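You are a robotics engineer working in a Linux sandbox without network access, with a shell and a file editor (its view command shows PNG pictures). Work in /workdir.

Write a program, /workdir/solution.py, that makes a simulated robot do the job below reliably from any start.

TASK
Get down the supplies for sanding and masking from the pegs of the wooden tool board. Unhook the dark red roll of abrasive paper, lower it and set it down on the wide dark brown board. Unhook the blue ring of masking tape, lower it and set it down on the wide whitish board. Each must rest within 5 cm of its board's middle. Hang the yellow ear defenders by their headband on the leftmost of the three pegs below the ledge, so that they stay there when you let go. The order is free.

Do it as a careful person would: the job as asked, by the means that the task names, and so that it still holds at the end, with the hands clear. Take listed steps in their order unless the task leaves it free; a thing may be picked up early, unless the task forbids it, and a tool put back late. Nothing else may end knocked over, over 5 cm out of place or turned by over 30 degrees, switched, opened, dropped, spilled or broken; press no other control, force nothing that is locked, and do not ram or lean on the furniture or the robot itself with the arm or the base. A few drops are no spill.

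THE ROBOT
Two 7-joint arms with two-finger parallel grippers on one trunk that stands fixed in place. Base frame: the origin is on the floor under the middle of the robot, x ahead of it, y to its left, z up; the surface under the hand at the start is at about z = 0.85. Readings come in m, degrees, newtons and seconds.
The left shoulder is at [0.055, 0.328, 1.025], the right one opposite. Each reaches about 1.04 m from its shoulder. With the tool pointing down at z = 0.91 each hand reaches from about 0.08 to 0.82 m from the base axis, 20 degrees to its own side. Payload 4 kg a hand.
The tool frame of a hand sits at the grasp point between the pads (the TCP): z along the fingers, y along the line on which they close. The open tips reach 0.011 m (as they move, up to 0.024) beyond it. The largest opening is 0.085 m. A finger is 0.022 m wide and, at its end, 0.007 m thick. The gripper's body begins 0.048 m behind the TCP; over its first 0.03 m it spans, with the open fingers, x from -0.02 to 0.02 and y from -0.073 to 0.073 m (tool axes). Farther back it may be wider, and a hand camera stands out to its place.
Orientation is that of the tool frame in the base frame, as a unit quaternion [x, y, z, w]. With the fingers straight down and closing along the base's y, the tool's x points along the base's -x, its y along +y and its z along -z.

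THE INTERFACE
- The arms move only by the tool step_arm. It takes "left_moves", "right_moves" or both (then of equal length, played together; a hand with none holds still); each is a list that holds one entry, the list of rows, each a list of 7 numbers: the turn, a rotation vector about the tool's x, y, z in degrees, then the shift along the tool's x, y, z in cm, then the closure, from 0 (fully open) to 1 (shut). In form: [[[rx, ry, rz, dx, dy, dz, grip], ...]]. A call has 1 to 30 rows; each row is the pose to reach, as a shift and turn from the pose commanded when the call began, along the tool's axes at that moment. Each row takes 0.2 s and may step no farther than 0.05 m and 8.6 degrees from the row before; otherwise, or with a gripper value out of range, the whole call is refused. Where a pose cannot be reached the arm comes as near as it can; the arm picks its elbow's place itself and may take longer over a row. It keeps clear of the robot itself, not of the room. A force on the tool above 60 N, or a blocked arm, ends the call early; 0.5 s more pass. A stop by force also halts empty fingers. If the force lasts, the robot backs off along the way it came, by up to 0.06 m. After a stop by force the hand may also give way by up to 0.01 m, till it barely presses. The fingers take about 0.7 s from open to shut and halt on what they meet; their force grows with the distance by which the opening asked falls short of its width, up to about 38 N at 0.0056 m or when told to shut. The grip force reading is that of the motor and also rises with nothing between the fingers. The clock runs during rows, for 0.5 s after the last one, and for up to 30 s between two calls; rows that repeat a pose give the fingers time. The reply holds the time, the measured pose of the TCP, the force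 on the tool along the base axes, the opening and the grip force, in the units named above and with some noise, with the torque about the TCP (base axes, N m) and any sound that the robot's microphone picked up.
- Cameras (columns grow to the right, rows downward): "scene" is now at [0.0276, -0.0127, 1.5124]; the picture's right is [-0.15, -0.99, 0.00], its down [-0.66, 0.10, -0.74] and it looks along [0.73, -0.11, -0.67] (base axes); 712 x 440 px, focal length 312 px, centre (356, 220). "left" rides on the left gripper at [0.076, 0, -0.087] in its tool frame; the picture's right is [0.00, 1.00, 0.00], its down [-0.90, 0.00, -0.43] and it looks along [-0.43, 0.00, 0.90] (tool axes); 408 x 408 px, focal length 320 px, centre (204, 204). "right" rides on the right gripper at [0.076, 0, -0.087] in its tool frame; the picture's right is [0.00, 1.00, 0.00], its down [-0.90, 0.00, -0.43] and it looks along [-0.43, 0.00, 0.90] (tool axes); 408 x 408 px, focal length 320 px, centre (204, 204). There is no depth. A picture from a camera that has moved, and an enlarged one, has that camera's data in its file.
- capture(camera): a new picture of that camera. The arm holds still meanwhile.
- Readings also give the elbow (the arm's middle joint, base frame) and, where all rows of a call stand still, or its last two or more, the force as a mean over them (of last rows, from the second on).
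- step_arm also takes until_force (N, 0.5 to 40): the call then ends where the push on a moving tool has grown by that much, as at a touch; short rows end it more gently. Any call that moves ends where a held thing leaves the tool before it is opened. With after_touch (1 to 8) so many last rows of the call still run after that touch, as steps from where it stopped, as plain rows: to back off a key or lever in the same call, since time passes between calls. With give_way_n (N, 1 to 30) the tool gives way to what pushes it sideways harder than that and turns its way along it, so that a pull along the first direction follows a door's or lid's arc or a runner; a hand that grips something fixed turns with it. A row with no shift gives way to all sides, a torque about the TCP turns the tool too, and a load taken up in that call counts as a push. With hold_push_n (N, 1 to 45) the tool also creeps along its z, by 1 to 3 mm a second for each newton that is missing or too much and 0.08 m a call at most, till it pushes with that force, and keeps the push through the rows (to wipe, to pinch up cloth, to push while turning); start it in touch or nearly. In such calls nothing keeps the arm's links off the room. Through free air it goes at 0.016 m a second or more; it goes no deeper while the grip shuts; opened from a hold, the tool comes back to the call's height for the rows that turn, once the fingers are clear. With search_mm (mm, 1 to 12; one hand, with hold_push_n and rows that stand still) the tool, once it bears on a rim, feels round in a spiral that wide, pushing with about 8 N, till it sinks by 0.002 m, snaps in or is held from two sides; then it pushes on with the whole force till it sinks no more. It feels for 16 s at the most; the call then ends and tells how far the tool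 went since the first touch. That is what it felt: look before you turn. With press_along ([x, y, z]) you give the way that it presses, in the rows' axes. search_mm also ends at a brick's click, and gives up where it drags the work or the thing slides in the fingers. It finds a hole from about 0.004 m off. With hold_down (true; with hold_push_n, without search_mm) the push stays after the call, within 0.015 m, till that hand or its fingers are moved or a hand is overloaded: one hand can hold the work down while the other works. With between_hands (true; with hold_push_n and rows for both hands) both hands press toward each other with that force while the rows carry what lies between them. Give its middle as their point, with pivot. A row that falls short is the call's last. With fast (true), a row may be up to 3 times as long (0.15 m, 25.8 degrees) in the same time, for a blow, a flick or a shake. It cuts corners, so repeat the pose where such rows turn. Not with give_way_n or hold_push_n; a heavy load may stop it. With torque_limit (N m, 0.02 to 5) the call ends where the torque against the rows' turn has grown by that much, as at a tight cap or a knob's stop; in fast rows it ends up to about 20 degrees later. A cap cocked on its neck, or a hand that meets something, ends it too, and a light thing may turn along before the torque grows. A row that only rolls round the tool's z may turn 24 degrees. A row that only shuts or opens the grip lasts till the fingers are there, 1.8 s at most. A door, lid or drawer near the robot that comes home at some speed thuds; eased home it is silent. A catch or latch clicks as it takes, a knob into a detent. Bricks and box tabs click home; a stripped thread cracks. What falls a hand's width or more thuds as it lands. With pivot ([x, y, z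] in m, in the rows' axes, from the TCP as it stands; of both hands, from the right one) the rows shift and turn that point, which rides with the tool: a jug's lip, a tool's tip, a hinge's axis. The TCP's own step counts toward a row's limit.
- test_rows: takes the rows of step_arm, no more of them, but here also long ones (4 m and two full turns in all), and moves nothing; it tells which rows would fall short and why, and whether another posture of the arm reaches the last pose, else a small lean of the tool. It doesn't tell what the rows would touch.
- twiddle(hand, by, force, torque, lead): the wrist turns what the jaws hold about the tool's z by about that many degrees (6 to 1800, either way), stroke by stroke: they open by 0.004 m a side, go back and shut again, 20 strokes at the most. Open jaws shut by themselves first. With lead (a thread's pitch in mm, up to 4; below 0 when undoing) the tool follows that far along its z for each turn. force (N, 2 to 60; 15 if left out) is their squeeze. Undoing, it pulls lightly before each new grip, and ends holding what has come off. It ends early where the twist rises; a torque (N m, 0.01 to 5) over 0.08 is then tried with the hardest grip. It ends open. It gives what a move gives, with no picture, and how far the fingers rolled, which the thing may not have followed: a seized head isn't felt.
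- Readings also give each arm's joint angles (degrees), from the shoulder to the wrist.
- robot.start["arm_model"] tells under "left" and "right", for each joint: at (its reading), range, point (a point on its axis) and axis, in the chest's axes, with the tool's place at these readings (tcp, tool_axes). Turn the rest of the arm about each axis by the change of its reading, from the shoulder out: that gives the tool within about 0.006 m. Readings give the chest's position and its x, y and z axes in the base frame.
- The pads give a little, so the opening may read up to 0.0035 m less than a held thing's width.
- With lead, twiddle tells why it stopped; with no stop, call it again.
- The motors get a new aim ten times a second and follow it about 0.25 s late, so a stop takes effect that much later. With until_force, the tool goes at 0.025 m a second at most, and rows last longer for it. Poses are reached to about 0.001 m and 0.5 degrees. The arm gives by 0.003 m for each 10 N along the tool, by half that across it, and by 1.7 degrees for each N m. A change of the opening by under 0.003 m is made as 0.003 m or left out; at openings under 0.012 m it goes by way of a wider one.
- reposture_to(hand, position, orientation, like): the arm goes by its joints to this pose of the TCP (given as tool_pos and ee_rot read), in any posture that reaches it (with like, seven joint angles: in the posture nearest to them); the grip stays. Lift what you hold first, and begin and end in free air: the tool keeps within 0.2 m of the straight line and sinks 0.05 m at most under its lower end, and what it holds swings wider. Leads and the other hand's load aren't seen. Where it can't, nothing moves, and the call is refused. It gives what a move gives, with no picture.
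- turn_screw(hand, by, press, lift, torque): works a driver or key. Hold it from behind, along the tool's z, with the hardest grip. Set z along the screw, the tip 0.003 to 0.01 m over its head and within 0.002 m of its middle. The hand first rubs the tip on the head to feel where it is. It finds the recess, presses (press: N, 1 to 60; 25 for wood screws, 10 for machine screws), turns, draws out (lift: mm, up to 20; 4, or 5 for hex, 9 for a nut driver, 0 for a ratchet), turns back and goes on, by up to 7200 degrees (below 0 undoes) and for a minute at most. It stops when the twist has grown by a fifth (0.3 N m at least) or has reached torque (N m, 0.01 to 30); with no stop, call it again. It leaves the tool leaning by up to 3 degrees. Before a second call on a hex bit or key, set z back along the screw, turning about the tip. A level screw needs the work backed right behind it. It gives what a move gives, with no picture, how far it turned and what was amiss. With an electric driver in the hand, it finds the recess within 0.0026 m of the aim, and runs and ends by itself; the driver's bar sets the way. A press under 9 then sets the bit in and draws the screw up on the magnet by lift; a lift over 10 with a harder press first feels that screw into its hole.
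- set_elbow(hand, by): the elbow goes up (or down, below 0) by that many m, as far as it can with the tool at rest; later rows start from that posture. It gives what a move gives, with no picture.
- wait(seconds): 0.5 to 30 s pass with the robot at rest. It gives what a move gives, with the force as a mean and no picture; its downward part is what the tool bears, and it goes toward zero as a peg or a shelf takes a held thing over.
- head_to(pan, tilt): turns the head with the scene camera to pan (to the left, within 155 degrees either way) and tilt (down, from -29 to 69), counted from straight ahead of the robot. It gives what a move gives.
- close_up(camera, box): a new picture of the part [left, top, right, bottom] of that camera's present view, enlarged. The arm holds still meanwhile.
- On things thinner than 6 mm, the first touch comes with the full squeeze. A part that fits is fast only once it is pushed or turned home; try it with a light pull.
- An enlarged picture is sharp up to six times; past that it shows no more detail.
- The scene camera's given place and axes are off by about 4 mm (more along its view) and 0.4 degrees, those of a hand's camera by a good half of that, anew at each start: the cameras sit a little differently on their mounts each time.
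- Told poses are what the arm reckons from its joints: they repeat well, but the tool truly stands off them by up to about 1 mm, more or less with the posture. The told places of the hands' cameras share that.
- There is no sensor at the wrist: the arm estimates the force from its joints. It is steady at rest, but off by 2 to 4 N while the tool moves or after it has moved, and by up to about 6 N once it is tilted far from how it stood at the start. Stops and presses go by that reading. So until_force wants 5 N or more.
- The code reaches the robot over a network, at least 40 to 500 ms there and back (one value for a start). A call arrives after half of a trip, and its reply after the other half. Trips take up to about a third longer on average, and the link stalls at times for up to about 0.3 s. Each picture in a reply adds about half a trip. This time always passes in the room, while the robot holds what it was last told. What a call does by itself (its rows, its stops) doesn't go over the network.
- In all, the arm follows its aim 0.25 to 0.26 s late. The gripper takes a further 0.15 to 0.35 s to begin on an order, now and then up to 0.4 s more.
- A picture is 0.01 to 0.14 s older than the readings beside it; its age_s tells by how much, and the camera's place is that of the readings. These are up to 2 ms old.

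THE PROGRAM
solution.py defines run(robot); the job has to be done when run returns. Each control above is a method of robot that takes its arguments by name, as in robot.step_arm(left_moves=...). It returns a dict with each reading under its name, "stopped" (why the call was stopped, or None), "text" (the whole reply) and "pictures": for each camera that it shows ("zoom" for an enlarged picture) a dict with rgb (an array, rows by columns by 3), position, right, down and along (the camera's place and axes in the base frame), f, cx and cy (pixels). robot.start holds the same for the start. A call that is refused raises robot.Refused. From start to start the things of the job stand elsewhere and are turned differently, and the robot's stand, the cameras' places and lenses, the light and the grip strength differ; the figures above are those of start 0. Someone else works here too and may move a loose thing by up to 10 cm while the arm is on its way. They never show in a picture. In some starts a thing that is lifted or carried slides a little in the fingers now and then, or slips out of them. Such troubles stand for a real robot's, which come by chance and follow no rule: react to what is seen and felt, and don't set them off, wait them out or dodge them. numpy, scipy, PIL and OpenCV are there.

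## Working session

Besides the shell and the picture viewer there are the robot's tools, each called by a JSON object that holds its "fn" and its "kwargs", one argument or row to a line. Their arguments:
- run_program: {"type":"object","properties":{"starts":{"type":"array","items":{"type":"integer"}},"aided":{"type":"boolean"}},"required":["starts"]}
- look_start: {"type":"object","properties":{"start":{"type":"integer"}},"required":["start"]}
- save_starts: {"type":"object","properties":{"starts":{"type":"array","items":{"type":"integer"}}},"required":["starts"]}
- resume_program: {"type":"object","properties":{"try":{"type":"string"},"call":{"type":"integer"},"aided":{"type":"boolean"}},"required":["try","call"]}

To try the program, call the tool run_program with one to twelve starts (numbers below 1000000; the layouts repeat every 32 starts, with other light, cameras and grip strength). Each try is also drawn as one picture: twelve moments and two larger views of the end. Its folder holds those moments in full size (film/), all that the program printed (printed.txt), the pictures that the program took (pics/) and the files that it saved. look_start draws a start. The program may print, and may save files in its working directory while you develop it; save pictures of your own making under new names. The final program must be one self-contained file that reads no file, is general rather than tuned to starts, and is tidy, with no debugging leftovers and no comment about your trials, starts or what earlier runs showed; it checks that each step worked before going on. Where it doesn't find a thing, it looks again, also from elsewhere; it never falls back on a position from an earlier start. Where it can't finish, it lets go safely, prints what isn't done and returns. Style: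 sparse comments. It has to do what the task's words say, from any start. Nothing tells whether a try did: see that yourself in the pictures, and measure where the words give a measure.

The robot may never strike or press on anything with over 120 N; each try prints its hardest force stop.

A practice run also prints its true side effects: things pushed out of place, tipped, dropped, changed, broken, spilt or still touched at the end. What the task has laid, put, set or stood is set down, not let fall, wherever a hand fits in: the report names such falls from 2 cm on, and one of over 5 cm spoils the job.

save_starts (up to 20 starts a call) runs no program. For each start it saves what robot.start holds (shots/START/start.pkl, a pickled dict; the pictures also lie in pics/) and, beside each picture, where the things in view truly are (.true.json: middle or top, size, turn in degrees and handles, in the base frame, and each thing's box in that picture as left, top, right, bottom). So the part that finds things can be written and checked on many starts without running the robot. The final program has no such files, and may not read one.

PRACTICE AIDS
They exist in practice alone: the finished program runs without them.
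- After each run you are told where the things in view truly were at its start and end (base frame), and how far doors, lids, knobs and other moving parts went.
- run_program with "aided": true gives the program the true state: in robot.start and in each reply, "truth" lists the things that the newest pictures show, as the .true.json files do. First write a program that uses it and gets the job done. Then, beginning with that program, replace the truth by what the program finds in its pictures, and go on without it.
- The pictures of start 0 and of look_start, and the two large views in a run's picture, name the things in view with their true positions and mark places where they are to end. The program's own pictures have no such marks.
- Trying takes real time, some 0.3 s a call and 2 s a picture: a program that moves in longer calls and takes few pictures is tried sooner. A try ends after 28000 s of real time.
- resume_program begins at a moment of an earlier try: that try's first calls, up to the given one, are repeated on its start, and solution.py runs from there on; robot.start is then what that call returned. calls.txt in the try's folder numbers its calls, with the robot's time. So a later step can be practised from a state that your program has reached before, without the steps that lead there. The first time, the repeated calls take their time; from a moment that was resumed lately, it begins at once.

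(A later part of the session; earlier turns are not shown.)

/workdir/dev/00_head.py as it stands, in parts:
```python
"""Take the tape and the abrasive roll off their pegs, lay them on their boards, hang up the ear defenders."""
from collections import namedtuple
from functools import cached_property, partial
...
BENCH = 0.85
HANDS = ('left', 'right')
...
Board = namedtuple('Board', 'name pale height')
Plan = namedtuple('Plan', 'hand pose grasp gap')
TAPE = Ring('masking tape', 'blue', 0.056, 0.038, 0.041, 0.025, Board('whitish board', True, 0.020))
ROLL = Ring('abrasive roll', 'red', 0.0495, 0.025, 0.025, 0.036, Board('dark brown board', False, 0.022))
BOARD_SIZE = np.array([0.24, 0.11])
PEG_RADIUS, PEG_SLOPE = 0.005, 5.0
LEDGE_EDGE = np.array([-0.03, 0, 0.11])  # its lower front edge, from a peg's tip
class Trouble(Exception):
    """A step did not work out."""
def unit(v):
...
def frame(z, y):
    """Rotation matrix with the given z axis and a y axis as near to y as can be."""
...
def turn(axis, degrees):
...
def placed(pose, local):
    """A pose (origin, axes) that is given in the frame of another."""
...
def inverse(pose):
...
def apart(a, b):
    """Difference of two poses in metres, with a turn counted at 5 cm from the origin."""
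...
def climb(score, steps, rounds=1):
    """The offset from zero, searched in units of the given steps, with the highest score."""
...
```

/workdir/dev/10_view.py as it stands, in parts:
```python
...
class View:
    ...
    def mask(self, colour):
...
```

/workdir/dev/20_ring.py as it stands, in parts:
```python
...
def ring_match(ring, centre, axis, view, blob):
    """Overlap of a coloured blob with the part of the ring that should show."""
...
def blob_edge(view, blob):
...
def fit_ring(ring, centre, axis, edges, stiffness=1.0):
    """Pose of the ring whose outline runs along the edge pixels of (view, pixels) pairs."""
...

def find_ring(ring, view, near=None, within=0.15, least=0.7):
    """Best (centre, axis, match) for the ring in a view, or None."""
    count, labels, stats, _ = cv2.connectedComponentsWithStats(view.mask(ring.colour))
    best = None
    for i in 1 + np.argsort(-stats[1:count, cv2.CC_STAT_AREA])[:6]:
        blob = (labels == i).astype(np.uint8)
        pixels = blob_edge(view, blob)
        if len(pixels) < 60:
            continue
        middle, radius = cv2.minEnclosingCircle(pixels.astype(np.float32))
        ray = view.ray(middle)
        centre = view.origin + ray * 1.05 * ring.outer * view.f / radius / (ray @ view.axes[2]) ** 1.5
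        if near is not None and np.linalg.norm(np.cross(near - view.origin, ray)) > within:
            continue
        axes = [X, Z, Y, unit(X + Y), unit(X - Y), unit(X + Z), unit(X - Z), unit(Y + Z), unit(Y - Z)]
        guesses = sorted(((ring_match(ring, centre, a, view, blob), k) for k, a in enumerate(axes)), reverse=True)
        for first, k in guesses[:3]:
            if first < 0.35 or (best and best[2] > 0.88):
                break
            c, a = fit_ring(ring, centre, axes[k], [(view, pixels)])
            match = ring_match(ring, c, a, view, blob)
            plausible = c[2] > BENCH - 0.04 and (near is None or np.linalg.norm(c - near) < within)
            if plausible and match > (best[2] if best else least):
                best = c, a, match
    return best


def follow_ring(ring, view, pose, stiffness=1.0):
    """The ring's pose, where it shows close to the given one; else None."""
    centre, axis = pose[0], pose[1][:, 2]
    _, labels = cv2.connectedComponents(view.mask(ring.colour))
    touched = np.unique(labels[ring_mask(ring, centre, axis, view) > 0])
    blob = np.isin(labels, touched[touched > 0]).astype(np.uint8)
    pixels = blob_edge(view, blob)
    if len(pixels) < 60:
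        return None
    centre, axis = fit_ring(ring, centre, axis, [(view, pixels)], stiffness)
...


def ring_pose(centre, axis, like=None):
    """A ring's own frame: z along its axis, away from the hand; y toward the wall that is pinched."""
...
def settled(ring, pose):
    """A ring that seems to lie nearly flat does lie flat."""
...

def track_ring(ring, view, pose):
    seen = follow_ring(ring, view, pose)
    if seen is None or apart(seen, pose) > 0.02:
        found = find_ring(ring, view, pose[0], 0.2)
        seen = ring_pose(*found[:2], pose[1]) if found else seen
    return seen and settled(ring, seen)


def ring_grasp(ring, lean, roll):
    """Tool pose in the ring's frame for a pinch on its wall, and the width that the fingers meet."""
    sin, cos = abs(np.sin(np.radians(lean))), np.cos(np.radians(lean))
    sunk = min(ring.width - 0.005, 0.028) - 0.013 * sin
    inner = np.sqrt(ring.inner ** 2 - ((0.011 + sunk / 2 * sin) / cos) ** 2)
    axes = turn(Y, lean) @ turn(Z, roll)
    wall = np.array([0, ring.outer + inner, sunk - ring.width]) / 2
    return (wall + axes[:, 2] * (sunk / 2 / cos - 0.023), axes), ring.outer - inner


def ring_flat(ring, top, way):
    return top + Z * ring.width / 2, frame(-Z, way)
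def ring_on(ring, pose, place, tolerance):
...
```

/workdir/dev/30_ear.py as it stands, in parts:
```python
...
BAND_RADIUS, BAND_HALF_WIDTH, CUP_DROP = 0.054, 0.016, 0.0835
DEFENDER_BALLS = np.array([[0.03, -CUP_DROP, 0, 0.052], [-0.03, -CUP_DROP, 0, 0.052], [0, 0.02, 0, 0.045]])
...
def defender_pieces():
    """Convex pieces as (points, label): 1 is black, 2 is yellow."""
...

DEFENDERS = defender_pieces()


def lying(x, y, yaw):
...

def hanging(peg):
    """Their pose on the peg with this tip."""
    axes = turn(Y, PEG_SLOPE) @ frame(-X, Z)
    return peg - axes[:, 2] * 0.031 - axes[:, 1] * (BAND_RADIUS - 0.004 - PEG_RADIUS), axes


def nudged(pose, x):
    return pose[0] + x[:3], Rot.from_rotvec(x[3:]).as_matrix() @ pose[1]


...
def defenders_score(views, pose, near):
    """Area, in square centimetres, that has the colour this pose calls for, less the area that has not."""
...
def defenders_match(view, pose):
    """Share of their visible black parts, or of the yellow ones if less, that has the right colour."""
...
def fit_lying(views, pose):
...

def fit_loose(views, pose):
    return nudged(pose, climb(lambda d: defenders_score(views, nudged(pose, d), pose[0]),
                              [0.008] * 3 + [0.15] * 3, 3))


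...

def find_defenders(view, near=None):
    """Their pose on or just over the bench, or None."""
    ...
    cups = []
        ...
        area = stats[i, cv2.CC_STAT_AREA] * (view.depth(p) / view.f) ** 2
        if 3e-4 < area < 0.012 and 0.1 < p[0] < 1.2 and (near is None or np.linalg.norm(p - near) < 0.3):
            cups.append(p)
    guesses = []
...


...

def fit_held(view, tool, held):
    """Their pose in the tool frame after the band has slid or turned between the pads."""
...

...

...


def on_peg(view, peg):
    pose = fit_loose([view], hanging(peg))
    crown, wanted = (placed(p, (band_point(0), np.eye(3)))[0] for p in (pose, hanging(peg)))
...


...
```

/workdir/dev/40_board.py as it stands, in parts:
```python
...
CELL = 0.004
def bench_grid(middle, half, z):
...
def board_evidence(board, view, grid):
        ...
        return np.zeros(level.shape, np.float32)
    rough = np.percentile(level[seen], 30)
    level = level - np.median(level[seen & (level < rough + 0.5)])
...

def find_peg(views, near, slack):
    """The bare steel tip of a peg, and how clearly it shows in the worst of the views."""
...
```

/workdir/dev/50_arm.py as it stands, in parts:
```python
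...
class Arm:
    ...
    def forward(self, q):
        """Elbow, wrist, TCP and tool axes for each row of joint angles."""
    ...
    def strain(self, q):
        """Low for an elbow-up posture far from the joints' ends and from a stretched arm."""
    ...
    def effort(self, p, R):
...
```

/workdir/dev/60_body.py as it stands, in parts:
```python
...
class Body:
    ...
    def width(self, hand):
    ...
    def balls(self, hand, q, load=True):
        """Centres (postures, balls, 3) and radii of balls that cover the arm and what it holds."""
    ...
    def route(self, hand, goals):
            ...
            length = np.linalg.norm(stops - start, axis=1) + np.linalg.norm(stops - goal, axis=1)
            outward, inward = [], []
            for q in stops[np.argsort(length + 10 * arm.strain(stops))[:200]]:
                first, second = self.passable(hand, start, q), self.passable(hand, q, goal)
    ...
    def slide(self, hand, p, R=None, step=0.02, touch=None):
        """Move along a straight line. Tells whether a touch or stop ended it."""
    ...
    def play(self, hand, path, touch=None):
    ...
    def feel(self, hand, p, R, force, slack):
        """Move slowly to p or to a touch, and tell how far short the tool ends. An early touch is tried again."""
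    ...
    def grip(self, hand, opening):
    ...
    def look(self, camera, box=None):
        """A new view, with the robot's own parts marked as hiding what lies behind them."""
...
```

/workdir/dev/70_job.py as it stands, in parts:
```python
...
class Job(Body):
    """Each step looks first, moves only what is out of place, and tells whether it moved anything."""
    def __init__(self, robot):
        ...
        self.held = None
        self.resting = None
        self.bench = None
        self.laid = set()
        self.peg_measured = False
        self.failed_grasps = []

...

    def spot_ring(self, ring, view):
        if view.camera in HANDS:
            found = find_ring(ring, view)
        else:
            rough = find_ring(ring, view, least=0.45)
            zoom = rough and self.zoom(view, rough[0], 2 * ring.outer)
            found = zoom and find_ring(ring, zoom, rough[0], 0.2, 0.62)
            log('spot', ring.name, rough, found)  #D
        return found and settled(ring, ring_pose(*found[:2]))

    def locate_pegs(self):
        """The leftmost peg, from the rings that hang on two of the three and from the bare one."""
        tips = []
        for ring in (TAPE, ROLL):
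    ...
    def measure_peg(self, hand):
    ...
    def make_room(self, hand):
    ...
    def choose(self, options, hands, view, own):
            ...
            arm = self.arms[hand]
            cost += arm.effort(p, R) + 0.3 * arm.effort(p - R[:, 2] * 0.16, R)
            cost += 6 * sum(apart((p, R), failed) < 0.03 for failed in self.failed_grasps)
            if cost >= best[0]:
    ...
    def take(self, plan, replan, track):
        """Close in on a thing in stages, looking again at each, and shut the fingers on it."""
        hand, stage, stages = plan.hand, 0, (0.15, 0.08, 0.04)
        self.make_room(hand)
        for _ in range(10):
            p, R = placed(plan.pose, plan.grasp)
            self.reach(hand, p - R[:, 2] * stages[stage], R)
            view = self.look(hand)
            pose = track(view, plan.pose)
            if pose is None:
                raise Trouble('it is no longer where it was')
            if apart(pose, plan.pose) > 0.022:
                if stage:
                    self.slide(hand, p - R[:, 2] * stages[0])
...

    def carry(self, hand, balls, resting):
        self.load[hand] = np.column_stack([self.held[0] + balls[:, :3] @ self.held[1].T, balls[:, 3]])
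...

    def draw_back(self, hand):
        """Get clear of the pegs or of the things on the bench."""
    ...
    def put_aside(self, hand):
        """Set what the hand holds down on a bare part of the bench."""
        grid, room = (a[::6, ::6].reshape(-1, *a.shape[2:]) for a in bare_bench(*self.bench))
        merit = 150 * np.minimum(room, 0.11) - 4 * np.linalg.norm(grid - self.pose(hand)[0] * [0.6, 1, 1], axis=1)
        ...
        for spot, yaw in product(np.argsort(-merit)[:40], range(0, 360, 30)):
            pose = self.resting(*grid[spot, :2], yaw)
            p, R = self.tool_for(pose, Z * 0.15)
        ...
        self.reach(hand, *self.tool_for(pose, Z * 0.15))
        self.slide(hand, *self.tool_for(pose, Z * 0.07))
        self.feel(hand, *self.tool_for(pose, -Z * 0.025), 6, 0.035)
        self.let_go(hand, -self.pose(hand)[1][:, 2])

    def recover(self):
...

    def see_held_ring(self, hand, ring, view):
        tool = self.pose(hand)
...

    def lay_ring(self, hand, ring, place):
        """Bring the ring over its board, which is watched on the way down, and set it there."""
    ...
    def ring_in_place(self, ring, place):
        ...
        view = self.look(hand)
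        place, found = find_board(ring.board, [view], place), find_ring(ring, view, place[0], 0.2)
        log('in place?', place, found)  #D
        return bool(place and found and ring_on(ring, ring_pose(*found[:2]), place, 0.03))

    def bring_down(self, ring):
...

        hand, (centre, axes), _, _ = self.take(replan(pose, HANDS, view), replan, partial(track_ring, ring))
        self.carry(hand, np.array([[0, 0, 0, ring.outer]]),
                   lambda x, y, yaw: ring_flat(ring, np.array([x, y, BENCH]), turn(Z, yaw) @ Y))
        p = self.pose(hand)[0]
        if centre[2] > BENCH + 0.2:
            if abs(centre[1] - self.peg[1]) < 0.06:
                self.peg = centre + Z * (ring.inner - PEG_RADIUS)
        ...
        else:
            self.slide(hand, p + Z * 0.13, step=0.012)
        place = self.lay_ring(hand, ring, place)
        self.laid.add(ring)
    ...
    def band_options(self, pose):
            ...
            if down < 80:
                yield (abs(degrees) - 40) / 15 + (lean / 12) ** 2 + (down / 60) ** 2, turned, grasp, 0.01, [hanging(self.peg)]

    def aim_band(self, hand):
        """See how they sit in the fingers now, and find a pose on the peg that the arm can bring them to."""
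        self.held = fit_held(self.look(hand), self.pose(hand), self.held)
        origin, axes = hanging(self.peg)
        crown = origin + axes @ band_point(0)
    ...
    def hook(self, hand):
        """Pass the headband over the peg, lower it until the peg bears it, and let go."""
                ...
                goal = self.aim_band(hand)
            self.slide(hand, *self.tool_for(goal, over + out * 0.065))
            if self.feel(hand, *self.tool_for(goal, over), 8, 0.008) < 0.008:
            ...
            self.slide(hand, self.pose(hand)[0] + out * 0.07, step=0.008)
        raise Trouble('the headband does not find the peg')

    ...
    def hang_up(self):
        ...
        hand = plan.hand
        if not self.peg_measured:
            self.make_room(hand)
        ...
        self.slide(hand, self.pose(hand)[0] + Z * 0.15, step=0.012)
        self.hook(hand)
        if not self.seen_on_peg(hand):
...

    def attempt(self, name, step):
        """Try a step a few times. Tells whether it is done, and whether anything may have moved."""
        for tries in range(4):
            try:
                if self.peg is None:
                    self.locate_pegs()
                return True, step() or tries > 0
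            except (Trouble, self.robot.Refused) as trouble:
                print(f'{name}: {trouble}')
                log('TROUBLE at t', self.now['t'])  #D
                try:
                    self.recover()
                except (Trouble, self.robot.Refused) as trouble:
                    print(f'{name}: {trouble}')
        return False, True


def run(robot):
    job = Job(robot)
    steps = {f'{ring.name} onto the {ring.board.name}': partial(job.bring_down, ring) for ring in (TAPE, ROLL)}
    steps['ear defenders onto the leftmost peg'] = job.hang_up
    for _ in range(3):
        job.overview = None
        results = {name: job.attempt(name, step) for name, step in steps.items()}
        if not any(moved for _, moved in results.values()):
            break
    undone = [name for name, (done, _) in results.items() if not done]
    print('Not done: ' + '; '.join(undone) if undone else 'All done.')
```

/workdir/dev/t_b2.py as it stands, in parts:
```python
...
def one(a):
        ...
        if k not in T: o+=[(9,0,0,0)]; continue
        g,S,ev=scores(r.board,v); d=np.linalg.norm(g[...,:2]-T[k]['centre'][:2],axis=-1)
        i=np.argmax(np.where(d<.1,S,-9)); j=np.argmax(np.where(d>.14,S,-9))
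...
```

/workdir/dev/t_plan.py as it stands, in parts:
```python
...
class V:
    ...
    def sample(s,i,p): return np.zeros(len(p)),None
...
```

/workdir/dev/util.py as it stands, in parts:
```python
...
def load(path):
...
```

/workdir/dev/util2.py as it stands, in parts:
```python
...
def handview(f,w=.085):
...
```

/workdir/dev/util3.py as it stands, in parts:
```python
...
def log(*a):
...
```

```bash
cd /workdir; cat > tmp/alt.py <<'EOF'
def board_evidence(board, view, grid):
    if board.pale:
        measure = -(view.warmth + 0.15 * view.light) / 0.15
    else:
        measure = (view.purple - 0.03 * view.light) / 0.11
    other = view.mask('blue') | view.mask('red') | view.mask('yellow') | (view.tint < -0.3) | (view.light < 3.3)
    layers = np.dstack([cv2.GaussianBlur(measure, (0, 0), 1.2), cv2.dilate(other, np.ones((5, 5)))])
    values, seen = view.sample(layers.astype(np.float32), grid)
    seen &= values[..., 1] < 0.5
    level = values[..., 0]
    if seen.sum() < 200:
        return np.zeros(level.shape, np.float32)
    bench = np.percentile(level[seen], 30)
    for reach in REACH:
        bare = (seen & (np.abs(level - bench) < 0.5)).astype(np.float32)
        blur=lambda a: cv2.blur(cv2.blur(a,(reach,reach)),(reach,reach))
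        bench = (blur(bare * level) + 0.01 * bench) / (blur(bare) + 0.01)
        bench=bench.astype(np.float32)
    level = level - bench
    return (np.clip((level - 0.45) * 4, -1, 1) * (seen & (level < 2.2))).astype(np.float32)
REACH=(200,50,50)
def scores2(board,v):
    grid = bench_grid(np.array([0.55, 0]), (0.4, 0.9), BENCH + board.height)
    ev=board_evidence(board,v,grid)
    cells = bench_grid(np.zeros(2), (0.16, 0.16), 0); best=-9
    f=lambda e,k: cv2.filter2D(e, -1, (k*CELL ** 2 / BOARD_SIZE.prod()).astype(np.float32), borderType=cv2.BORDER_CONSTANT)
    for yaw in range(0,180,6):
        beyond = (np.abs(cells @ turn(Z,yaw)[:, :2]) - BOARD_SIZE / 2).max(-1)
        best=np.maximum(best,f(np.minimum(ev,3*ev),beyond<0)+f(np.minimum(-ev*.7,-ev*1.4),(beyond>0.004)&(beyond<.024)))
    return grid,best,ev
EOF
sed -i 's/g,S,ev=scores(r.board,v)/g,S,ev=globals().get("scores2",scores)(r.board,v)/; s/Pool(8)/Pool(2)/' dev/t_b2.py; time python3 dev/t_b2.py tmp/alt.py
```

```text
lowest true [('008_start6/044_scene.png', (0.82, 0.004)), ('008_start6/052_scene.png', (0.82, 0.004)), ('008_start6/087_scene.png', (0.83, 0.004)), ('008_start5/123_scene.png', (0.87, 0.008)), ('008_start5/044_scene.png', (0.88, 0.008)), ('008_start5/080_scene.png', (0.88, 0.008)), ('008_start6/134_scene.png', (0.88, 0.004)), ('008_start0/044_scene.png', (0.89, 0.003)), ('007_start0/048_scene.png', (0.9, 0.003)), ('007_start0/083_scene.png', (0.9, 0.003)), ('008_start0/080_scene.png', (0.9, 0.003)), ('008_start4/043_scene.png', (0.9, 0.017))]
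worst err [(4, (1.35, 0.017)), ('008_start4/005_scene.png', (1.36, 0.017)), ('008_start4/043_scene.png', (0.9, 0.017)), ('008_start4/078_scene.png', (0.91, 0.017)), (73, (1.34, 0.013)), (14, (1.31, 0.012)), (19, (1.38, 0.012)), (77, (1.36, 0.012))]
highest false [(10, (1.26, 0.005, 0.43, [0.17, -0.02])), (44, (1.38, 0.002, 0.43, [0.18, -0.14])), (0, (1.24, 0.003, 0.35, [0.69, -0.52])), (32, (1.26, 0.008, 0.35, [0.69, -0.52])), (102, (1.29, 0.008, 0.34, [0.69, -0.51])), (110, (1.3, 0.006, 0.33, [0.71, -0.52])), (42, (1.33, 0.008, 0.32, [0.69, -0.52])), (113, (1.28, 0.004, 0.32, [0.67, -0.5]))]
lowest true [(100, (0.09, 0.074)), (82, (0.21, 0.009)), (8, (0.27, 0.001)), (114, (0.27, 0.005)), (72, (0.51, 0.004)), (96, (0.53, 0.001)), (40, (0.54, 0.004)), (64, (0.6, 0.009)), (49, (0.64, 0.015)), (113, (0.68, 0.009)), (18, (0.7, 0.013)), ('008_start6/134_scene.png', (0.72, 0.005))]
worst err [(100, (0.09, 0.074)), (4, (1.26, 0.02)), (81, (1.23, 0.02)), ('008_start4/005_scene.png', (1.29, 0.02)), ('008_start4/043_scene.png', (1.28, 0.02)), ('008_start4/078_scene.png', (0.86, 0.02)), (5, (0.93, 0.017)), ('008_start9/078_scene.png', (0.93, 0.017))]
highest false [('007_start1/044_scene.png', (1.36, 0.008, 0.56, [0.79, -0.84])), ('007_start1/005_scene.png', (1.36, 0.008, 0.53, [0.79, -0.84])), ('007_start1/078_scene.png', (0.96, 0.008, 0.53, [0.79, -0.84])), ('007_start1/128_scene.png', (0.96, 0.008, 0.53, [0.79, -0.84])), ('007_start2/005_scene.png', (1.36, 0.003, 0.38, [0.77, -0.75])), ('007_start2/079_scene.png', (0.94, 0.003, 0.37, [0.77, -0.75])), ('008_start9/122_scene.png', (0.92, 0.017, 0.35, [0.76, -0.79])), ('007_start2/044_scene.png', (1.35, 0.003, 0.34, [0.85, -0.81]))]
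real	0m42.450s
user	1m15.632s
sys	0m2.605s
```

```bash
cd /workdir; python3 - <<'EOF'
import re
def sub(f,a,b,n=1):
    s=open(f).read(); assert s.count(a)>=1,(f,a); assert n==0 or s.count(a)==n,(f,a,s.count(a)); open(f,'w').write(s.replace(a,b))
def between(f,a,b,new):
    s=open(f).read(); i=s.index(a); j=s.index(b,i) if b else len(s); open(f,'w').write(s[:i]+new+s[j:])

# boards
f='dev/40_board.py'
between(f,"    rough = np.percentile","def find_peg",'''    bench = np.percentile(level[seen], 30)
    for size in (200, 50, 50):
        bare = seen & (np.abs(level - bench) < 0.5)
        total, share = (cv2.blur(cv2.blur(a.astype(np.float32), (size, size)), (size, size)) for a in (bare * level, bare))
        bench = (total + 0.01 * bench) / (share + 0.01)
    level = level - bench
    return (np.clip((level - 0.45) * 4, -1, 1) * (seen & (level < 2.2))).astype(np.float32)


def find_board(board, views, before=None):
    """The middle of the board's top and its long way, or None. With 'before' it follows a board seen earlier."""
    middle, half = (before[0], (0.27, 0.27)) if before else (np.array([0.48, 0]), (0.33, 0.9))
    grid = bench_grid(middle, half, BENCH + board.height)
    evidence = sum(board_evidence(board, view, grid) for view in views)
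    like, unlike = np.minimum(evidence, 3 * evidence), np.minimum(-0.7 * evidence, -1.4 * evidence)
    cells = bench_grid(np.zeros(2), (0.16, 0.16), 0)
    best = None
    for yaw in range(0, 180, 3):
        axes = turn(Z, yaw)
        beyond = (np.abs(cells @ axes[:, :2]) - BOARD_SIZE / 2).max(-1)
        score = sum(cv2.filter2D(image, -1, part * CELL ** 2 / BOARD_SIZE.prod(), borderType=cv2.BORDER_CONSTANT)
                    for image, part in ((like, beyond < 0), (unlike, (beyond > 0.004) & (beyond < 0.024))))
        if before:
            score = score - 0.4 * np.linalg.norm(grid - before[0], axis=-1) + 0.05 * abs(axes[:, 0] @ before[1])
        cell = np.unravel_index(np.argmax(score), score.shape)
        if best is None or score[cell] > best[0]:
            best = score[cell], grid[cell], axes[:, 0]
    log('board', board.name, best)  #D
    return best[1:] if best[0] > (0.25 if before else 0.6) else None


''')

# rings
f='dev/20_ring.py'
between(f,"def find_ring","def follow_ring",'''def ring_candidates(ring, view, near=None, within=0.2):
    """(match, centre, axis) for each blob that may be the ring, the best first."""
    count, labels, stats, _ = cv2.connectedComponentsWithStats(view.mask(ring.colour))
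    axes = [X, Z, Y, unit(X + Y), unit(X - Y), unit(X + Z), unit(X - Z), unit(Y + Z), unit(Y - Z)]
    found = []
    for i in 1 + np.argsort(-stats[1:count, cv2.CC_STAT_AREA])[:6]:
        blob = (labels == i).astype(np.uint8)
        pixels = blob_edge(view, blob)
        if len(pixels) < 60:
            continue
        middle, radius = cv2.minEnclosingCircle(pixels.astype(np.float32))
        ray = view.ray(middle)
        centre = view.origin + ray * 1.05 * ring.outer * view.f / radius / (ray @ view.axes[2]) ** 1.5
        if near is not None and np.linalg.norm(np.cross(near - view.origin, ray)) > within:
            continue
        best = (0,)
        guesses = sorted(((ring_match(ring, centre, a, view, blob), k) for k, a in enumerate(axes)), reverse=True)
        for first, k in guesses[:3]:
            if first < 0.35 or best[0] > 0.88:
                break
            c, a = fit_ring(ring, centre, axes[k], [(view, pixels)])
            if c[2] > BENCH - 0.04 and (near is None or np.linalg.norm(c - near) < within):
                best = max(best, (ring_match(ring, c, a, view, blob), c, a), key=lambda fit: fit[0])
        if best[0] > 0.45:
            found.append(best)
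    return sorted(found, key=lambda fit: -fit[0])


def find_ring(ring, view, near=None, like=None):
    """The ring's pose at the tool board or on the bench, and its match; or None."""
    for match, centre, axis in ring_candidates(ring, view, near):
        at_wall = centre[0] > 0.75 and centre[2] < BENCH + 0.45
        if match > 0.62 and (at_wall or centre[2] < BENCH + 0.11):
            log('ring', ring.name, round(match, 2), centre, axis)  #D
            return settled(ring, ring_pose(centre, axis, like)), match
    return None


''')
between(f,"def track_ring","def ring_grasp",'''def track_ring(ring, view, pose):
    seen = follow_ring(ring, view, pose)
    if seen is None or apart(seen, pose) > 0.02:
        found = find_ring(ring, view, *pose)
        seen = found[0] if found else seen
    return seen and settled(ring, seen)


def fit_held_ring(ring, view, tool, held):
    """The ring's pose in the tool frame after it has slid or turned between the pads."""
    pose = placed(tool, held)
    seen = follow_ring(ring, view, pose, 2.0)
    if seen is None:
        fits = [fit for fit in ring_candidates(ring, view, pose[0], 0.08) if fit[0] > 0.72]
        seen = ring_pose(*fits[0][1:], pose[1]) if fits else pose
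    return placed(inverse(tool), seen)


''')

# ear defenders
f='dev/30_ear.py'
between(f,"def hanging","def nudged",'''def hanging(peg):
    """Their pose on the peg with this tip, the cups held a little away from the wall."""
    axes = turn(Y, 8) @ frame(-X, Z)
    return peg - axes[:, 2] * 0.026 - axes[:, 1] * (BAND_RADIUS - 0.004 - PEG_RADIUS), axes


''')
between(f,"def fit_loose","def find_defenders",'''def lowest(pose):
    return pose[0][2] + (DEFENDER_POINTS @ pose[1][2]).min()


def fit_loose(views, pose, on_bench):
    steps = np.array([0.008] * 3 + [0.15] * 3)

    def score(d):
        new = nudged(pose, d)
        afloat = max(abs(lowest(new) - BENCH - 0.015) - 0.015, 0) if on_bench else 0
        return defenders_score(views, new, pose[0]) - 0.05 * ((d / steps) ** 2).sum() - 2000 * afloat

    return nudged(pose, climb(score, steps, 3))


def refit_defenders(views, pose):
    """Flat on the bench unless another pose is clearly the better one."""
    flat = fit_lying(views, pose)
    if min(defenders_match(v, flat) for v in views) > 0.8:
        return flat
    loose = fit_loose(views, pose, True)
    plain, free = (defenders_score(views, p, pose[0]) for p in (flat, loose))
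    return loose if free > plain + 0.2 * abs(plain) else flat


''')
sub(f,"DEFENDERS = defender_pieces()\n","DEFENDERS = defender_pieces()\nDEFENDER_POINTS = np.vstack([points for points, _ in DEFENDERS])\n")
sub(f,"fit_loose([view], hanging(peg))","fit_loose([view], hanging(peg), False)")
sub(f,"0.1 < p[0] < 1.2","0.16 < p[0] < 1.2")
sub(f,"def fit_held(","def fit_held_band(")
sub('dev/00_head.py',"PEG_RADIUS, PEG_SLOPE = 0.005, 5.0","PEG_RADIUS = 0.005")
sub('dev/00_head.py',"Plan = namedtuple('Plan', 'hand pose grasp gap')\n","Plan = namedtuple('Plan', 'hand pose grasp gap')\nCargo = namedtuple('Cargo', 'balls resting refit')\n")

# routes
f='dev/60_body.py'
sub(f,"""            outward, inward = [], []
            for q in stops[np.argsort(length + 10 * arm.strain(stops))[:200]]:""","""            rise = np.maximum(arm.forward(stops)[2][:, 2] - BENCH - 0.45, 0)
            outward, inward = [], []
            for q in stops[np.argsort(length + 10 * arm.strain(stops) + 600 * rise)[:200]]:""")

# job
f='dev/70_job.py'
sub(f,"""        self.resting = None
        self.bench = None
        self.laid = set()
        self.peg_measured = False
""","""        self.cargo = None
        self.bench = None
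        self.laid = set()
        self.troubles = Counter()
""")
sub('dev/00_head.py',"from collections import namedtuple","from collections import Counter, namedtuple")
between(f,"    def spot_ring","    def locate_pegs",'''    def spot_ring(self, ring, view):
        if view.camera in HANDS:
            finds = [find_ring(ring, view)]
        else:
            finds = []
            for _, centre, _ in ring_candidates(ring, view)[:3]:
                zoom = self.zoom(view, centre, 2 * ring.outer)
                finds.append(zoom and find_ring(ring, zoom, centre))
                if finds[-1] and finds[-1][1] > 0.85:
                    break
        return max(filter(None, finds), key=lambda find: find[1], default=[None])[0]

''')
sub(f,"""            cost += arm.effort(p, R) + 0.3 * arm.effort(p - R[:, 2] * 0.16, R)
""","""            cost += 0.7 * arm.effort(p, R) + 0.3 * (arm.effort(p - R[:, 2] * 0.16, R) + arm.effort(p + Z * 0.07, R))
""")
between(f,"    def carry","    def draw_back",'''    def carry(self, hand, cargo):
        self.cargo = cargo
        self.load[hand] = np.column_stack([self.held[0] + cargo.balls[:, :3] @ self.held[1].T, cargo.balls[:, 3]])

    def see_held(self, hand):
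        view = self.look(hand)
        self.held = self.cargo.refit(view, self.pose(hand), self.held)
        self.carry(hand, self.cargo)
        return view

    def lift(self, hand):
        """Raise a thing clear of its neighbours and draw it in from the bench's edge or from the wall."""
        p, R = self.pose(hand)
        inward = X * np.clip(0.5 - p[0], -0.08, 0.08)
        if self.play(hand, [(p + Z * 0.13 * s + inward * max(2 * s - 1, 0), R) for s in np.linspace(0, 1, 13)[1:]]):
            raise Trouble('it cannot be lifted')

    def tool_for(self, pose, shift=0):
        return placed((pose[0] + shift, pose[1]), inverse(self.held))

    def let_go(self, hand, way, wider):
        self.load[hand] = None
        self.grip(hand, self.width(hand) + wider)
        self.slide(hand, self.pose(hand)[0] + way * 0.06, step=0.008)

''')
sub(f,"""        grid, room = (a[::6""","""        self.see_held(hand)
        grid, room = (a[::6""")
sub(f,"self.resting(*grid","self.cargo.resting(*grid")
sub(f,"""        self.slide(hand, *self.tool_for(pose, Z * 0.07))
        self.feel(hand, *self.tool_for(pose, -Z * 0.025), 6, 0.035)
        self.let_go(hand, -self.pose(hand)[1][:, 2])
""","""        self.see_held(hand)
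        self.slide(hand, *self.tool_for(pose, Z * 0.07))
        self.feel(hand, *self.tool_for(pose, -Z * 0.025), 6, 0.035)
        self.let_go(hand, -self.pose(hand)[1][:, 2], 0.034)
""")
between(f,"    def see_held_ring","    def lay_ring","")
sub(f,"""            view = self.look(hand)
            self.see_held_ring(hand, ring, view)
            seen = find_board(ring.board, [view], place)
            if seen is None:
                seen = find_board(ring.board, [view, self.look('scene')], place) or place
""","""            view = self.see_held(hand)
            seen = find_board(ring.board, [view], place) or find_board(ring.board, [view, self.look('scene')], place)
            if seen is None:
                raise Trouble(f'the {ring.board.name} is no longer where it was')
""")
sub(f,"""                    self.let_go(hand, -self.pose(hand)[1][:, 2])
                    return place""","""                    self.let_go(hand, -self.pose(hand)[1][:, 2], 0.018)
                    return place""")
sub(f,"""find_ring(ring, view, place[0], 0.2)
        log('in place?', place, found)  #D
        return bool(place and found and ring_on(ring, ring_pose(*found[:2]), place, 0.03))""","""find_ring(ring, view, place[0])
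        return bool(place and found and ring_on(ring, found[0], place, 0.03))""")
sub(f,"""        self.carry(hand, np.array([[0, 0, 0, ring.outer]]),
                   lambda x, y, yaw: ring_flat(ring, np.array([x, y, BENCH]), turn(Z, yaw) @ Y))
        p = self.pose(hand)[0]
        if centre[2] > BENCH + 0.2:
""","""        self.carry(hand, Cargo(np.array([[0, 0, 0, ring.outer]]), resting, partial(fit_held_ring, ring)))
        if centre[2] > BENCH + 0.2:
            p = self.pose(hand)[0]
""")
sub(f,"""        hand, (centre, axes), _, _ = self.take""","""        def resting(x, y, yaw):
            return ring_flat(ring, np.array([x, y, BENCH]), turn(Z, yaw) @ Y)

        hand, (centre, _), _, _ = self.take""")
sub(f,"            self.slide(hand, p + Z * 0.13, step=0.012)\n","            self.lift(hand)\n")
sub(f,"(lean / 12) ** 2 + (down / 60) ** 2, turned, grasp, 0.01","abs(lean) / 2 + (down / 60) ** 2, turned, grasp, 0.01")
sub(f,"        self.held = fit_held(self.look(hand), self.pose(hand), self.held)\n","        self.see_held(hand)\n")
between(f,"            self.slide(hand, *self.tool_for(goal, over + out * 0.065))","        raise Trouble('the headband does not",'''            self.slide(hand, *self.tool_for(goal, over + out * 0.06))
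            short = self.feel(hand, *self.tool_for(goal, over), 8, 0.008)
            if short < 0.008:
                top = self.pose(hand)[0] + out * 0.003 * (short > 0)
                self.slide(hand, top)
                if 0.002 < self.feel(hand, top - Z * 0.036, None, 5, 0.02) < 0.022:
                    self.let_go(hand, out, 0.018)
                    return
                self.slide(hand, top, step=0.008)
            self.slide(hand, self.pose(hand)[0] + out * 0.07, step=0.008)
''')
between(f,"        if not self.peg_measured","        self.hook(hand)",'''        self.make_room(hand)
        self.measure_peg(hand)
        self.take(plan, replan, track_defenders)
        self.carry(hand, Cargo(DEFENDER_BALLS, lying, fit_held_band))
        self.lift(hand)
''')
between(f,"    def attempt",None,'''    def attempt(self, name, step):
        """Try a step until it works or has failed too often. Tells whether it is done and whether anything moved."""
        before = self.troubles[name]
        while self.troubles[name] < 5:
            try:
                if self.peg is None:
                    self.locate_pegs()
                return True, step() or self.troubles[name] > before
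            except (Trouble, self.robot.Refused) as trouble:
                print(f'{name}: {trouble}')
                log('TROUBLE at t', self.now['t'])  #D
                self.troubles[name] += 1
                self.safely(self.recover)
        return False, self.troubles[name] > before

    def safely(self, action, *args):
        try:
            action(*args)
        except (Trouble, self.robot.Refused) as trouble:
            print(f'while clearing the hands: {trouble}')


def run(robot):
    job = Job(robot)
    steps = {f'{ring.name} onto the {ring.board.name}': partial(job.bring_down, ring) for ring in (TAPE, ROLL)}
    steps['ear defenders onto the leftmost peg'] = job.hang_up
    for _ in range(4):
        job.overview = None
        results = {name: job.attempt(name, step) for name, step in steps.items()}
        if not any(moved for _, moved in results.values()):
            break
    for hand in HANDS:
        job.safely(job.park, hand)
    undone = [name for name, (done, _) in results.items() if not done]
    print('Not done: ' + '; '.join(undone) if undone else 'All done.')
''')
EOF
dev/build.sh
cat > dev/t_b3.py <<'EOF'
exec(open('dev/util3.py').read())
for f in sorted(glob.glob('runs/00[78]_start[1235789]/pics/*_[lr]*t.png')):
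    s=int(f.split('start')[1].split('/')[0]); T={t['name']:t for t in json.load(open(f'shots/{s}/pics/000_scene.true.json'))['things']}
    v=handview(f,.022); p,R=v.tool
    for r,k in ((TAPE,'ash board'),(ROLL,'walnut board')):
        c=np.array([*T[k]['centre'][:2],.87]); L=turn(Z,T[k]['yaw'])@X
        if R[2,2]<-.9 and np.linalg.norm((p-c)[:2])<.06 and p[2]<1.06 and int(os.path.basename(f)[:3])>0:
            if p[2]>1.03: v=handview(f,.085)
            o=[]
            for d in ([0,0,0],[.07,.07,0],[-.07,.07,0],[0,-.1,0]):
                find_board(r.board,[v],(c+d,L)); o+=[f'{LB[2][0]:.2f}/{np.linalg.norm((LB[2][1]-c)[:2])*1000:.0f}']
            print(f[5:],k,round(p[2],2),*o)
EOF
python3 dev/t_b3.py
```

```text
1333 solution.py
007_start1/pics/030_left.png ash board 1.02 0.79/3 0.74/6 0.74/6 0.75/3
007_start1/pics/032_left.png ash board 0.93 0.48/8 0.46/6 0.46/6 0.45/8
007_start1/pics/041_left.png ash board 1.04 1.04/3 1.01/6 1.01/6 1.01/3
007_start1/pics/065_right.png walnut board 1.02 0.82/3 0.79/0 0.79/0 0.78/3
007_start1/pics/067_right.png walnut board 0.94 0.48/3 0.43/0 0.43/6 0.44/3
007_start1/pics/076_right.png walnut board 1.04 0.99/3 0.96/0 0.96/0 0.95/3
007_start2/pics/030_left.png ash board 1.02 0.75/3 0.73/0 0.73/0 0.72/3
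007_start2/pics/032_left.png ash board 0.93 0.48/3 0.46/0 0.46/0 0.44/3
007_start2/pics/041_left.png ash board 1.04 0.91/3 0.89/0 0.89/0 0.87/3
007_start2/pics/066_right.png walnut board 1.02 0.81/3 0.78/4 0.78/4 0.77/3
007_start2/pics/068_right.png walnut board 0.94 0.47/3 0.44/4 0.44/4 0.43/3
007_start2/pics/077_right.png walnut board 1.04 1.08/3 1.06/4 1.06/4 1.04/3
008_start3/pics/030_left.png ash board 1.02 0.78/3 0.74/0 0.74/0 0.74/3
008_start3/pics/032_left.png ash board 0.93 0.49/3 0.44/0 0.44/0 0.45/3
008_start3/pics/041_left.png ash board 1.03 0.94/3 0.91/4 0.91/4 0.90/3
008_start3/pics/066_right.png walnut board 1.02 0.82/3 0.78/0 0.78/0 0.78/3
008_start3/pics/068_right.png walnut board 0.94 0.50/3 0.47/4 0.47/4 0.46/3
008_start3/pics/077_right.png walnut board 1.04 1.06/3 1.03/0 1.03/0 1.02/3
008_start5/pics/030_right.png ash board 1.02 0.75/3 0.68/4 0.68/4 0.71/3
008_start5/pics/032_right.png ash board 0.93 0.46/3 0.43/4 0.44/4 0.42/3
008_start5/pics/041_right.png ash board 1.04 0.94/3 0.88/0 0.88/0 0.90/3
008_start5/pics/066_right.png walnut board 1.02 0.87/3 0.83/0 0.83/0 0.83/3
008_start5/pics/068_right.png walnut board 0.94 0.51/3 0.46/4 0.46/4 0.47/3
008_start5/pics/077_right.png walnut board 1.04 1.01/3 0.98/0 0.98/0 0.98/3
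008_start7/pics/032_left.png ash board 1.02 0.76/3 0.69/4 0.69/4 0.71/3
008_start7/pics/034_left.png ash board 0.93 0.26/38 0.23/36 0.25/36 0.23/42
008_start7/pics/043_left.png ash board 1.03 0.96/3 0.94/0 0.94/0 0.92/3
008_start7/pics/067_right.png walnut board 1.02 0.83/3 0.79/6 0.79/6 0.79/3
008_start7/pics/069_right.png walnut board 0.94 0.51/3 0.47/0 0.47/0 0.48/3
008_start7/pics/078_right.png walnut board 1.04 1.00/3 0.97/6 0.97/6 0.96/3
008_start8/pics/030_right.png ash board 1.02 0.79/3 0.74/6 0.74/6 0.75/3
008_start8/pics/032_right.png ash board 0.93 0.53/3 0.47/6 0.47/6 0.49/3
008_start8/pics/041_right.png ash board 1.04 0.97/3 0.94/4 0.95/4 0.93/3
008_start8/pics/066_right.png walnut board 1.02 0.79/3 0.75/0 0.75/0 0.76/3
008_start8/pics/068_right.png walnut board 0.94 0.51/3 0.46/4 0.46/4 0.47/3
008_start8/pics/077_right.png walnut board 1.04 1.04/3 0.99/4 1.00/4 1.01/3
008_start9/pics/030_left.png ash board 1.02 0.80/3 0.77/4 0.76/4 0.76/3
008_start9/pics/032_left.png ash board 0.93 0.40/3 0.37/0 0.37/0 0.36/3
008_start9/pics/041_left.png ash board 1.04 0.93/3 0.89/4 0.89/4 0.89/3
008_start9/pics/065_right.png walnut board 1.02 0.84/3 0.79/4 0.79/4 0.80/3
008_start9/pics/067_right.png walnut board 0.94 0.45/6 0.42/6 0.42/6 0.41/6
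008_start9/pics/076_right.png walnut board 1.04 0.93/3 0.89/4 0.89/4 0.89/3
```

```bash
cd /workdir; cat > tmp/t.py <<'EOF'
exec(open('dev/util3.py').read())
o=[]
for s,n in ((7,'034_left'),(9,'032_left'),(7,'032_left')):
    T={t['name']:t for t in json.load(open(f'shots/{s}/pics/000_scene.true.json'))['things']}
    v=handview(f'runs/008_start{s}/pics/{n}.png',.022); c=np.array([*T['ash board']['centre'][:2],.87])
    g=bench_grid(c,(.27,.27),.87); e=board_evidence(TAPE.board,v,g)
    o.append(np.hstack([v.rgb,cv2.resize(v.sample(v.rgb,g)[0][::-1,::-1],(408,408)),cv2.resize(np.dstack([e[::-1,::-1]*127+127]*3).astype('u1'),(408,408))]))
Image.fromarray(np.vstack(o)).save('tmp/a.png')
EOF
python3 tmp/t.py
```

```text
(no output)
```

View /workdir/tmp/a.png

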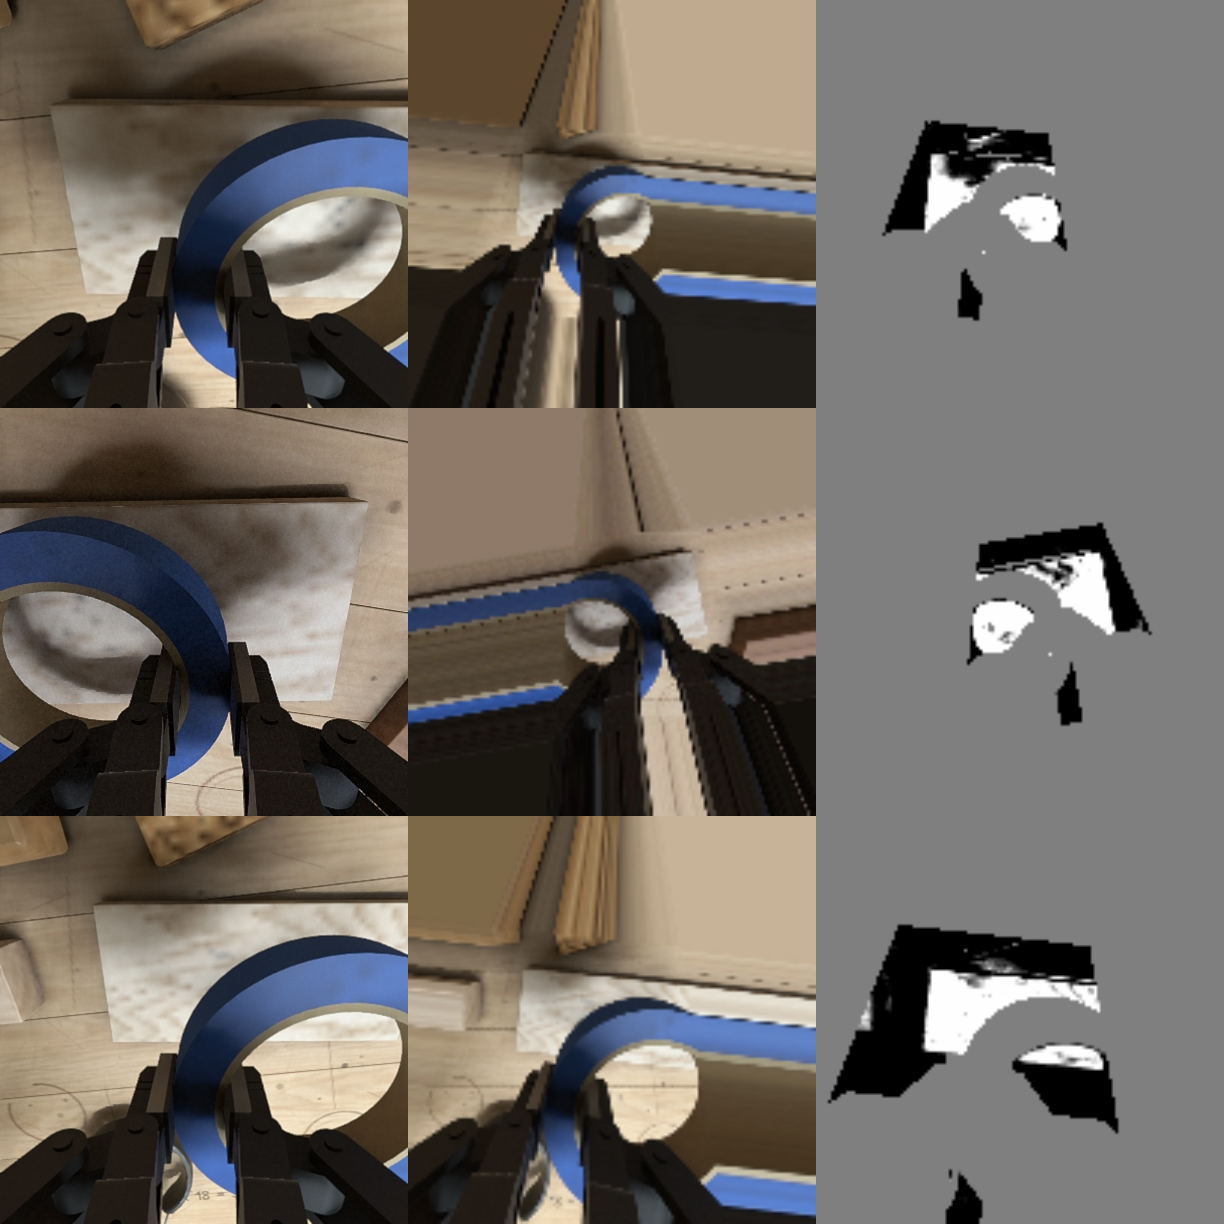

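```bash
cd /workdir; cat > tmp/alt.py <<'EOF'
def scores2(board,v):
    grid = bench_grid(np.array([0.48, 0]), (0.33, 0.9), BENCH + board.height)
    ev=board_evidence(board,v,grid)
    cells = bench_grid(np.zeros(2), (0.16, 0.16), 0); best=-9
    f=lambda e,k: cv2.filter2D(e, -1, (k*CELL ** 2 / BOARD_SIZE.prod()).astype(np.float32), borderType=cv2.BORDER_CONSTANT)
    for yaw in range(0,180,6):
        beyond = (np.abs(cells @ turn(Z,yaw)[:, :2]) - BOARD_SIZE / 2).max(-1)
        best=np.maximum(best,f(np.minimum(ev,3*ev),beyond<0)+f(np.minimum(-ev*.7,-ev*1.4),(beyond>0.004)&(beyond<.024)))
    return grid,best,ev
EOF
for k in "0.22 \* view.light) \/ 0.14" "0.28 \* view.light) \/ 0.13"; do sed -i -E "s/measure = -\(view.warmth \+ .*/measure = -(view.warmth + $k/" dev/40_board.py; grep "measure = -" dev/40_board.py; python3 dev/t_b2.py tmp/alt.py | cut -c1-420; python3 dev/t_b3.py | grep ash | awk '{printf "%s %s %s| ", $4,$5,$6}'; echo; done
```

```text
        measure = -(view.warmth + 0.22 * view.light) / 0.14
lowest true [('008_start6/044_scene.png', (0.8, 0.004)), ('008_start6/052_scene.png', (0.8, 0.004)), ('008_start6/087_scene.png', (0.82, 0.004)), ('008_start0/044_scene.png', (0.86, 0.004)), ('007_start0/048_scene.png', (0.87, 0.003)), ('007_start0/083_scene.png', (0.87, 0.004)), ('008_start0/080_scene.png', (0.87, 0.004)), ('008_start6/134_scene.png', (0.87, 0.002)), ('008_start4/043_scene.png', (0.88, 0.021)), ('00
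worst err [(4, (1.26, 0.021)), ('008_start4/043_scene.png', (0.88, 0.021)), ('008_start4/078_scene.png', (0.88, 0.021)), ('008_start4/005_scene.png', (1.32, 0.017)), (77, (1.32, 0.016)), (15, (1.32, 0.013)), (68, (1.23, 0.013)), (73, (1.32, 0.013))]
highest false [(32, (1.16, 0.008, 0.62, [0.46, 0.68])), (10, (1.2, 0.004, 0.5, [0.18, -0.02])), (104, (1.24, 0.012, 0.5, [0.46, 0.68])), (0, (1.15, 0.003, 0.48, [0.46, 0.69])), (44, (1.38, 0.002, 0.48, [0.18, 0.04])), (33, (1.35, 0.007, 0.46, [0.55, 0.9])), (51, (1.29, 0.002, 0.45, [0.5, 0.9])), (83, (1.33, 0.008, 0.45, [0.49, 0.89]))]
lowest true [(100, (0.09, 0.074)), (82, (0.21, 0.009)), (8, (0.27, 0.001)), (114, (0.27, 0.005)), (72, (0.51, 0.004)), (96, (0.53, 0.001)), (40, (0.54, 0.004)), (64, (0.6, 0.009)), (49, (0.64, 0.015)), (113, (0.68, 0.009)), (18, (0.7, 0.013)), ('008_start6/134_scene.png', (0.72, 0.005))]
worst err [(100, (0.09, 0.074)), (4, (1.26, 0.02)), (81, (1.23, 0.02)), ('008_start4/005_scene.png', (1.29, 0.02)), ('008_start4/043_scene.png', (1.28, 0.02)), ('008_start4/078_scene.png', (0.86, 0.02)), (5, (0.93, 0.017)), ('008_start9/078_scene.png', (0.93, 0.017))]
highest false [('007_start1/044_scene.png', (1.36, 0.008, 0.43, [0.76, -0.84])), ('007_start1/005_scene.png', (1.36, 0.008, 0.42, [0.76, -0.84])), ('007_start1/078_scene.png', (0.96, 0.008, 0.42, [0.76, -0.84])), ('007_start1/128_scene.png', (0.96, 0.008, 0.42, [0.76, -0.84])), (36, (1.17, 0.006, 0.33, [0.6, -0.52])), (34, (1.36, 0.009, 0.32, [0.41, 0.73])), (38, (1.21, 0.009, 0.32, [0.42, 0.43])), (41, (1.33, 0.004,
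1.02 0.81/3 0.76/4| 0.93 0.52/8 0.49/6| 1.04 1.07/6 1.04/6| 1.02 0.69/3 0.66/0| 0.93 0.47/3 0.43/0| 1.04 0.83/3 0.80/0| 1.02 0.79/3 0.76/0| 0.93 0.48/3 0.45/0| 1.03 1.00/3 0.97/4| 1.02 0.78/3 0.72/0| 0.93 0.49/3 0.44/0| 1.04 0.88/3 0.85/0| 1.02 0.69/3 0.66/0| 0.93 0.31/6 0.28/4| 1.03 0.98/3 0.94/0| 1.02 0.71/3 0.66/6| 0.93 0.50/3 0.46/4| 1.04 0.90/3 0.87/4| 1.02 0.85/3 0.82/4| 0.93 0.51/3 0.48/4| 1.04 0.91/3 0.87/4| 
        measure = -(view.warmth + 0.28 * view.light) / 0.13
lowest true [('008_start6/044_scene.png', (0.78, 0.002)), ('008_start6/052_scene.png', (0.78, 0.002)), ('008_start6/087_scene.png', (0.79, 0.002)), ('007_start0/048_scene.png', (0.82, 0.004)), ('008_start0/044_scene.png', (0.82, 0.004)), ('007_start0/083_scene.png', (0.83, 0.004)), ('008_start0/080_scene.png', (0.83, 0.004)), ('008_start4/078_scene.png', (0.84, 0.021)), ('008_start4/043_scene.png', (0.85, 0.021)), ('
worst err [(4, (1.17, 0.021)), ('008_start4/005_scene.png', (1.26, 0.021)), ('008_start4/043_scene.png', (0.85, 0.021)), ('008_start4/078_scene.png', (0.84, 0.021)), (77, (1.25, 0.016)), (101, (1.09, 0.016)), (14, (1.22, 0.015)), (9, (1.33, 0.013))]
highest false [(113, (1.08, 0.007, 0.82, [0.45, 0.43])), (35, (1.31, 0.01, 0.8, [0.45, 0.43])), (11, (1.19, 0.004, 0.79, [0.57, 0.34])), (64, (1.08, 0.007, 0.78, [0.46, 0.46])), (99, (1.29, 0.01, 0.78, [0.45, 0.46])), (49, (1.12, 0.008, 0.77, [0.45, 0.46])), (104, (1.17, 0.012, 0.77, [0.45, 0.46])), (32, (1.06, 0.008, 0.76, [0.45, 0.46]))]
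lowest true [(100, (0.09, 0.074)), (82, (0.21, 0.009)), (8, (0.27, 0.001)), (114, (0.27, 0.005)), (72, (0.51, 0.004)), (96, (0.53, 0.001)), (40, (0.54, 0.004)), (64, (0.6, 0.009)), (49, (0.64, 0.015)), (113, (0.68, 0.009)), (18, (0.7, 0.013)), ('008_start6/134_scene.png', (0.72, 0.005))]
worst err [(100, (0.09, 0.074)), (4, (1.26, 0.02)), (81, (1.23, 0.02)), ('008_start4/005_scene.png', (1.29, 0.02)), ('008_start4/043_scene.png', (1.28, 0.02)), ('008_start4/078_scene.png', (0.86, 0.02)), (5, (0.93, 0.017)), ('008_start9/078_scene.png', (0.93, 0.017))]
highest false [('007_start1/044_scene.png', (1.36, 0.008, 0.43, [0.76, -0.84])), ('007_start1/005_scene.png', (1.36, 0.008, 0.42, [0.76, -0.84])), ('007_start1/078_scene.png', (0.96, 0.008, 0.42, [0.76, -0.84])), ('007_start1/128_scene.png', (0.96, 0.008, 0.42, [0.76, -0.84])), (36, (1.17, 0.006, 0.33, [0.6, -0.52])), (34, (1.36, 0.009, 0.32, [0.41, 0.73])), (38, (1.21, 0.009, 0.32, [0.42, 0.43])), (41, (1.33, 0.004,
1.02 0.77/3 0.73/4| 0.93 0.53/8 0.49/6| 1.04 1.07/6 1.03/6| 1.02 0.62/3 0.58/0| 0.93 0.43/3 0.39/6| 1.04 0.81/3 0.78/4| 1.02 0.75/3 0.72/4| 0.93 0.42/3 0.38/0| 1.03 0.92/3 0.90/0| 1.02 0.75/3 0.72/4| 0.93 0.48/3 0.44/4| 1.04 0.89/3 0.85/4| 1.02 0.67/6 0.63/8| 0.93 0.33/3 0.30/6| 1.03 0.92/3 0.88/0| 1.02 0.59/3 0.56/6| 0.93 0.43/3 0.38/6| 1.04 0.89/3 0.84/0| 1.02 0.80/6 0.76/4| 0.93 0.51/10 0.48/9| 1.04 0.92/3 0.88/6| 
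```

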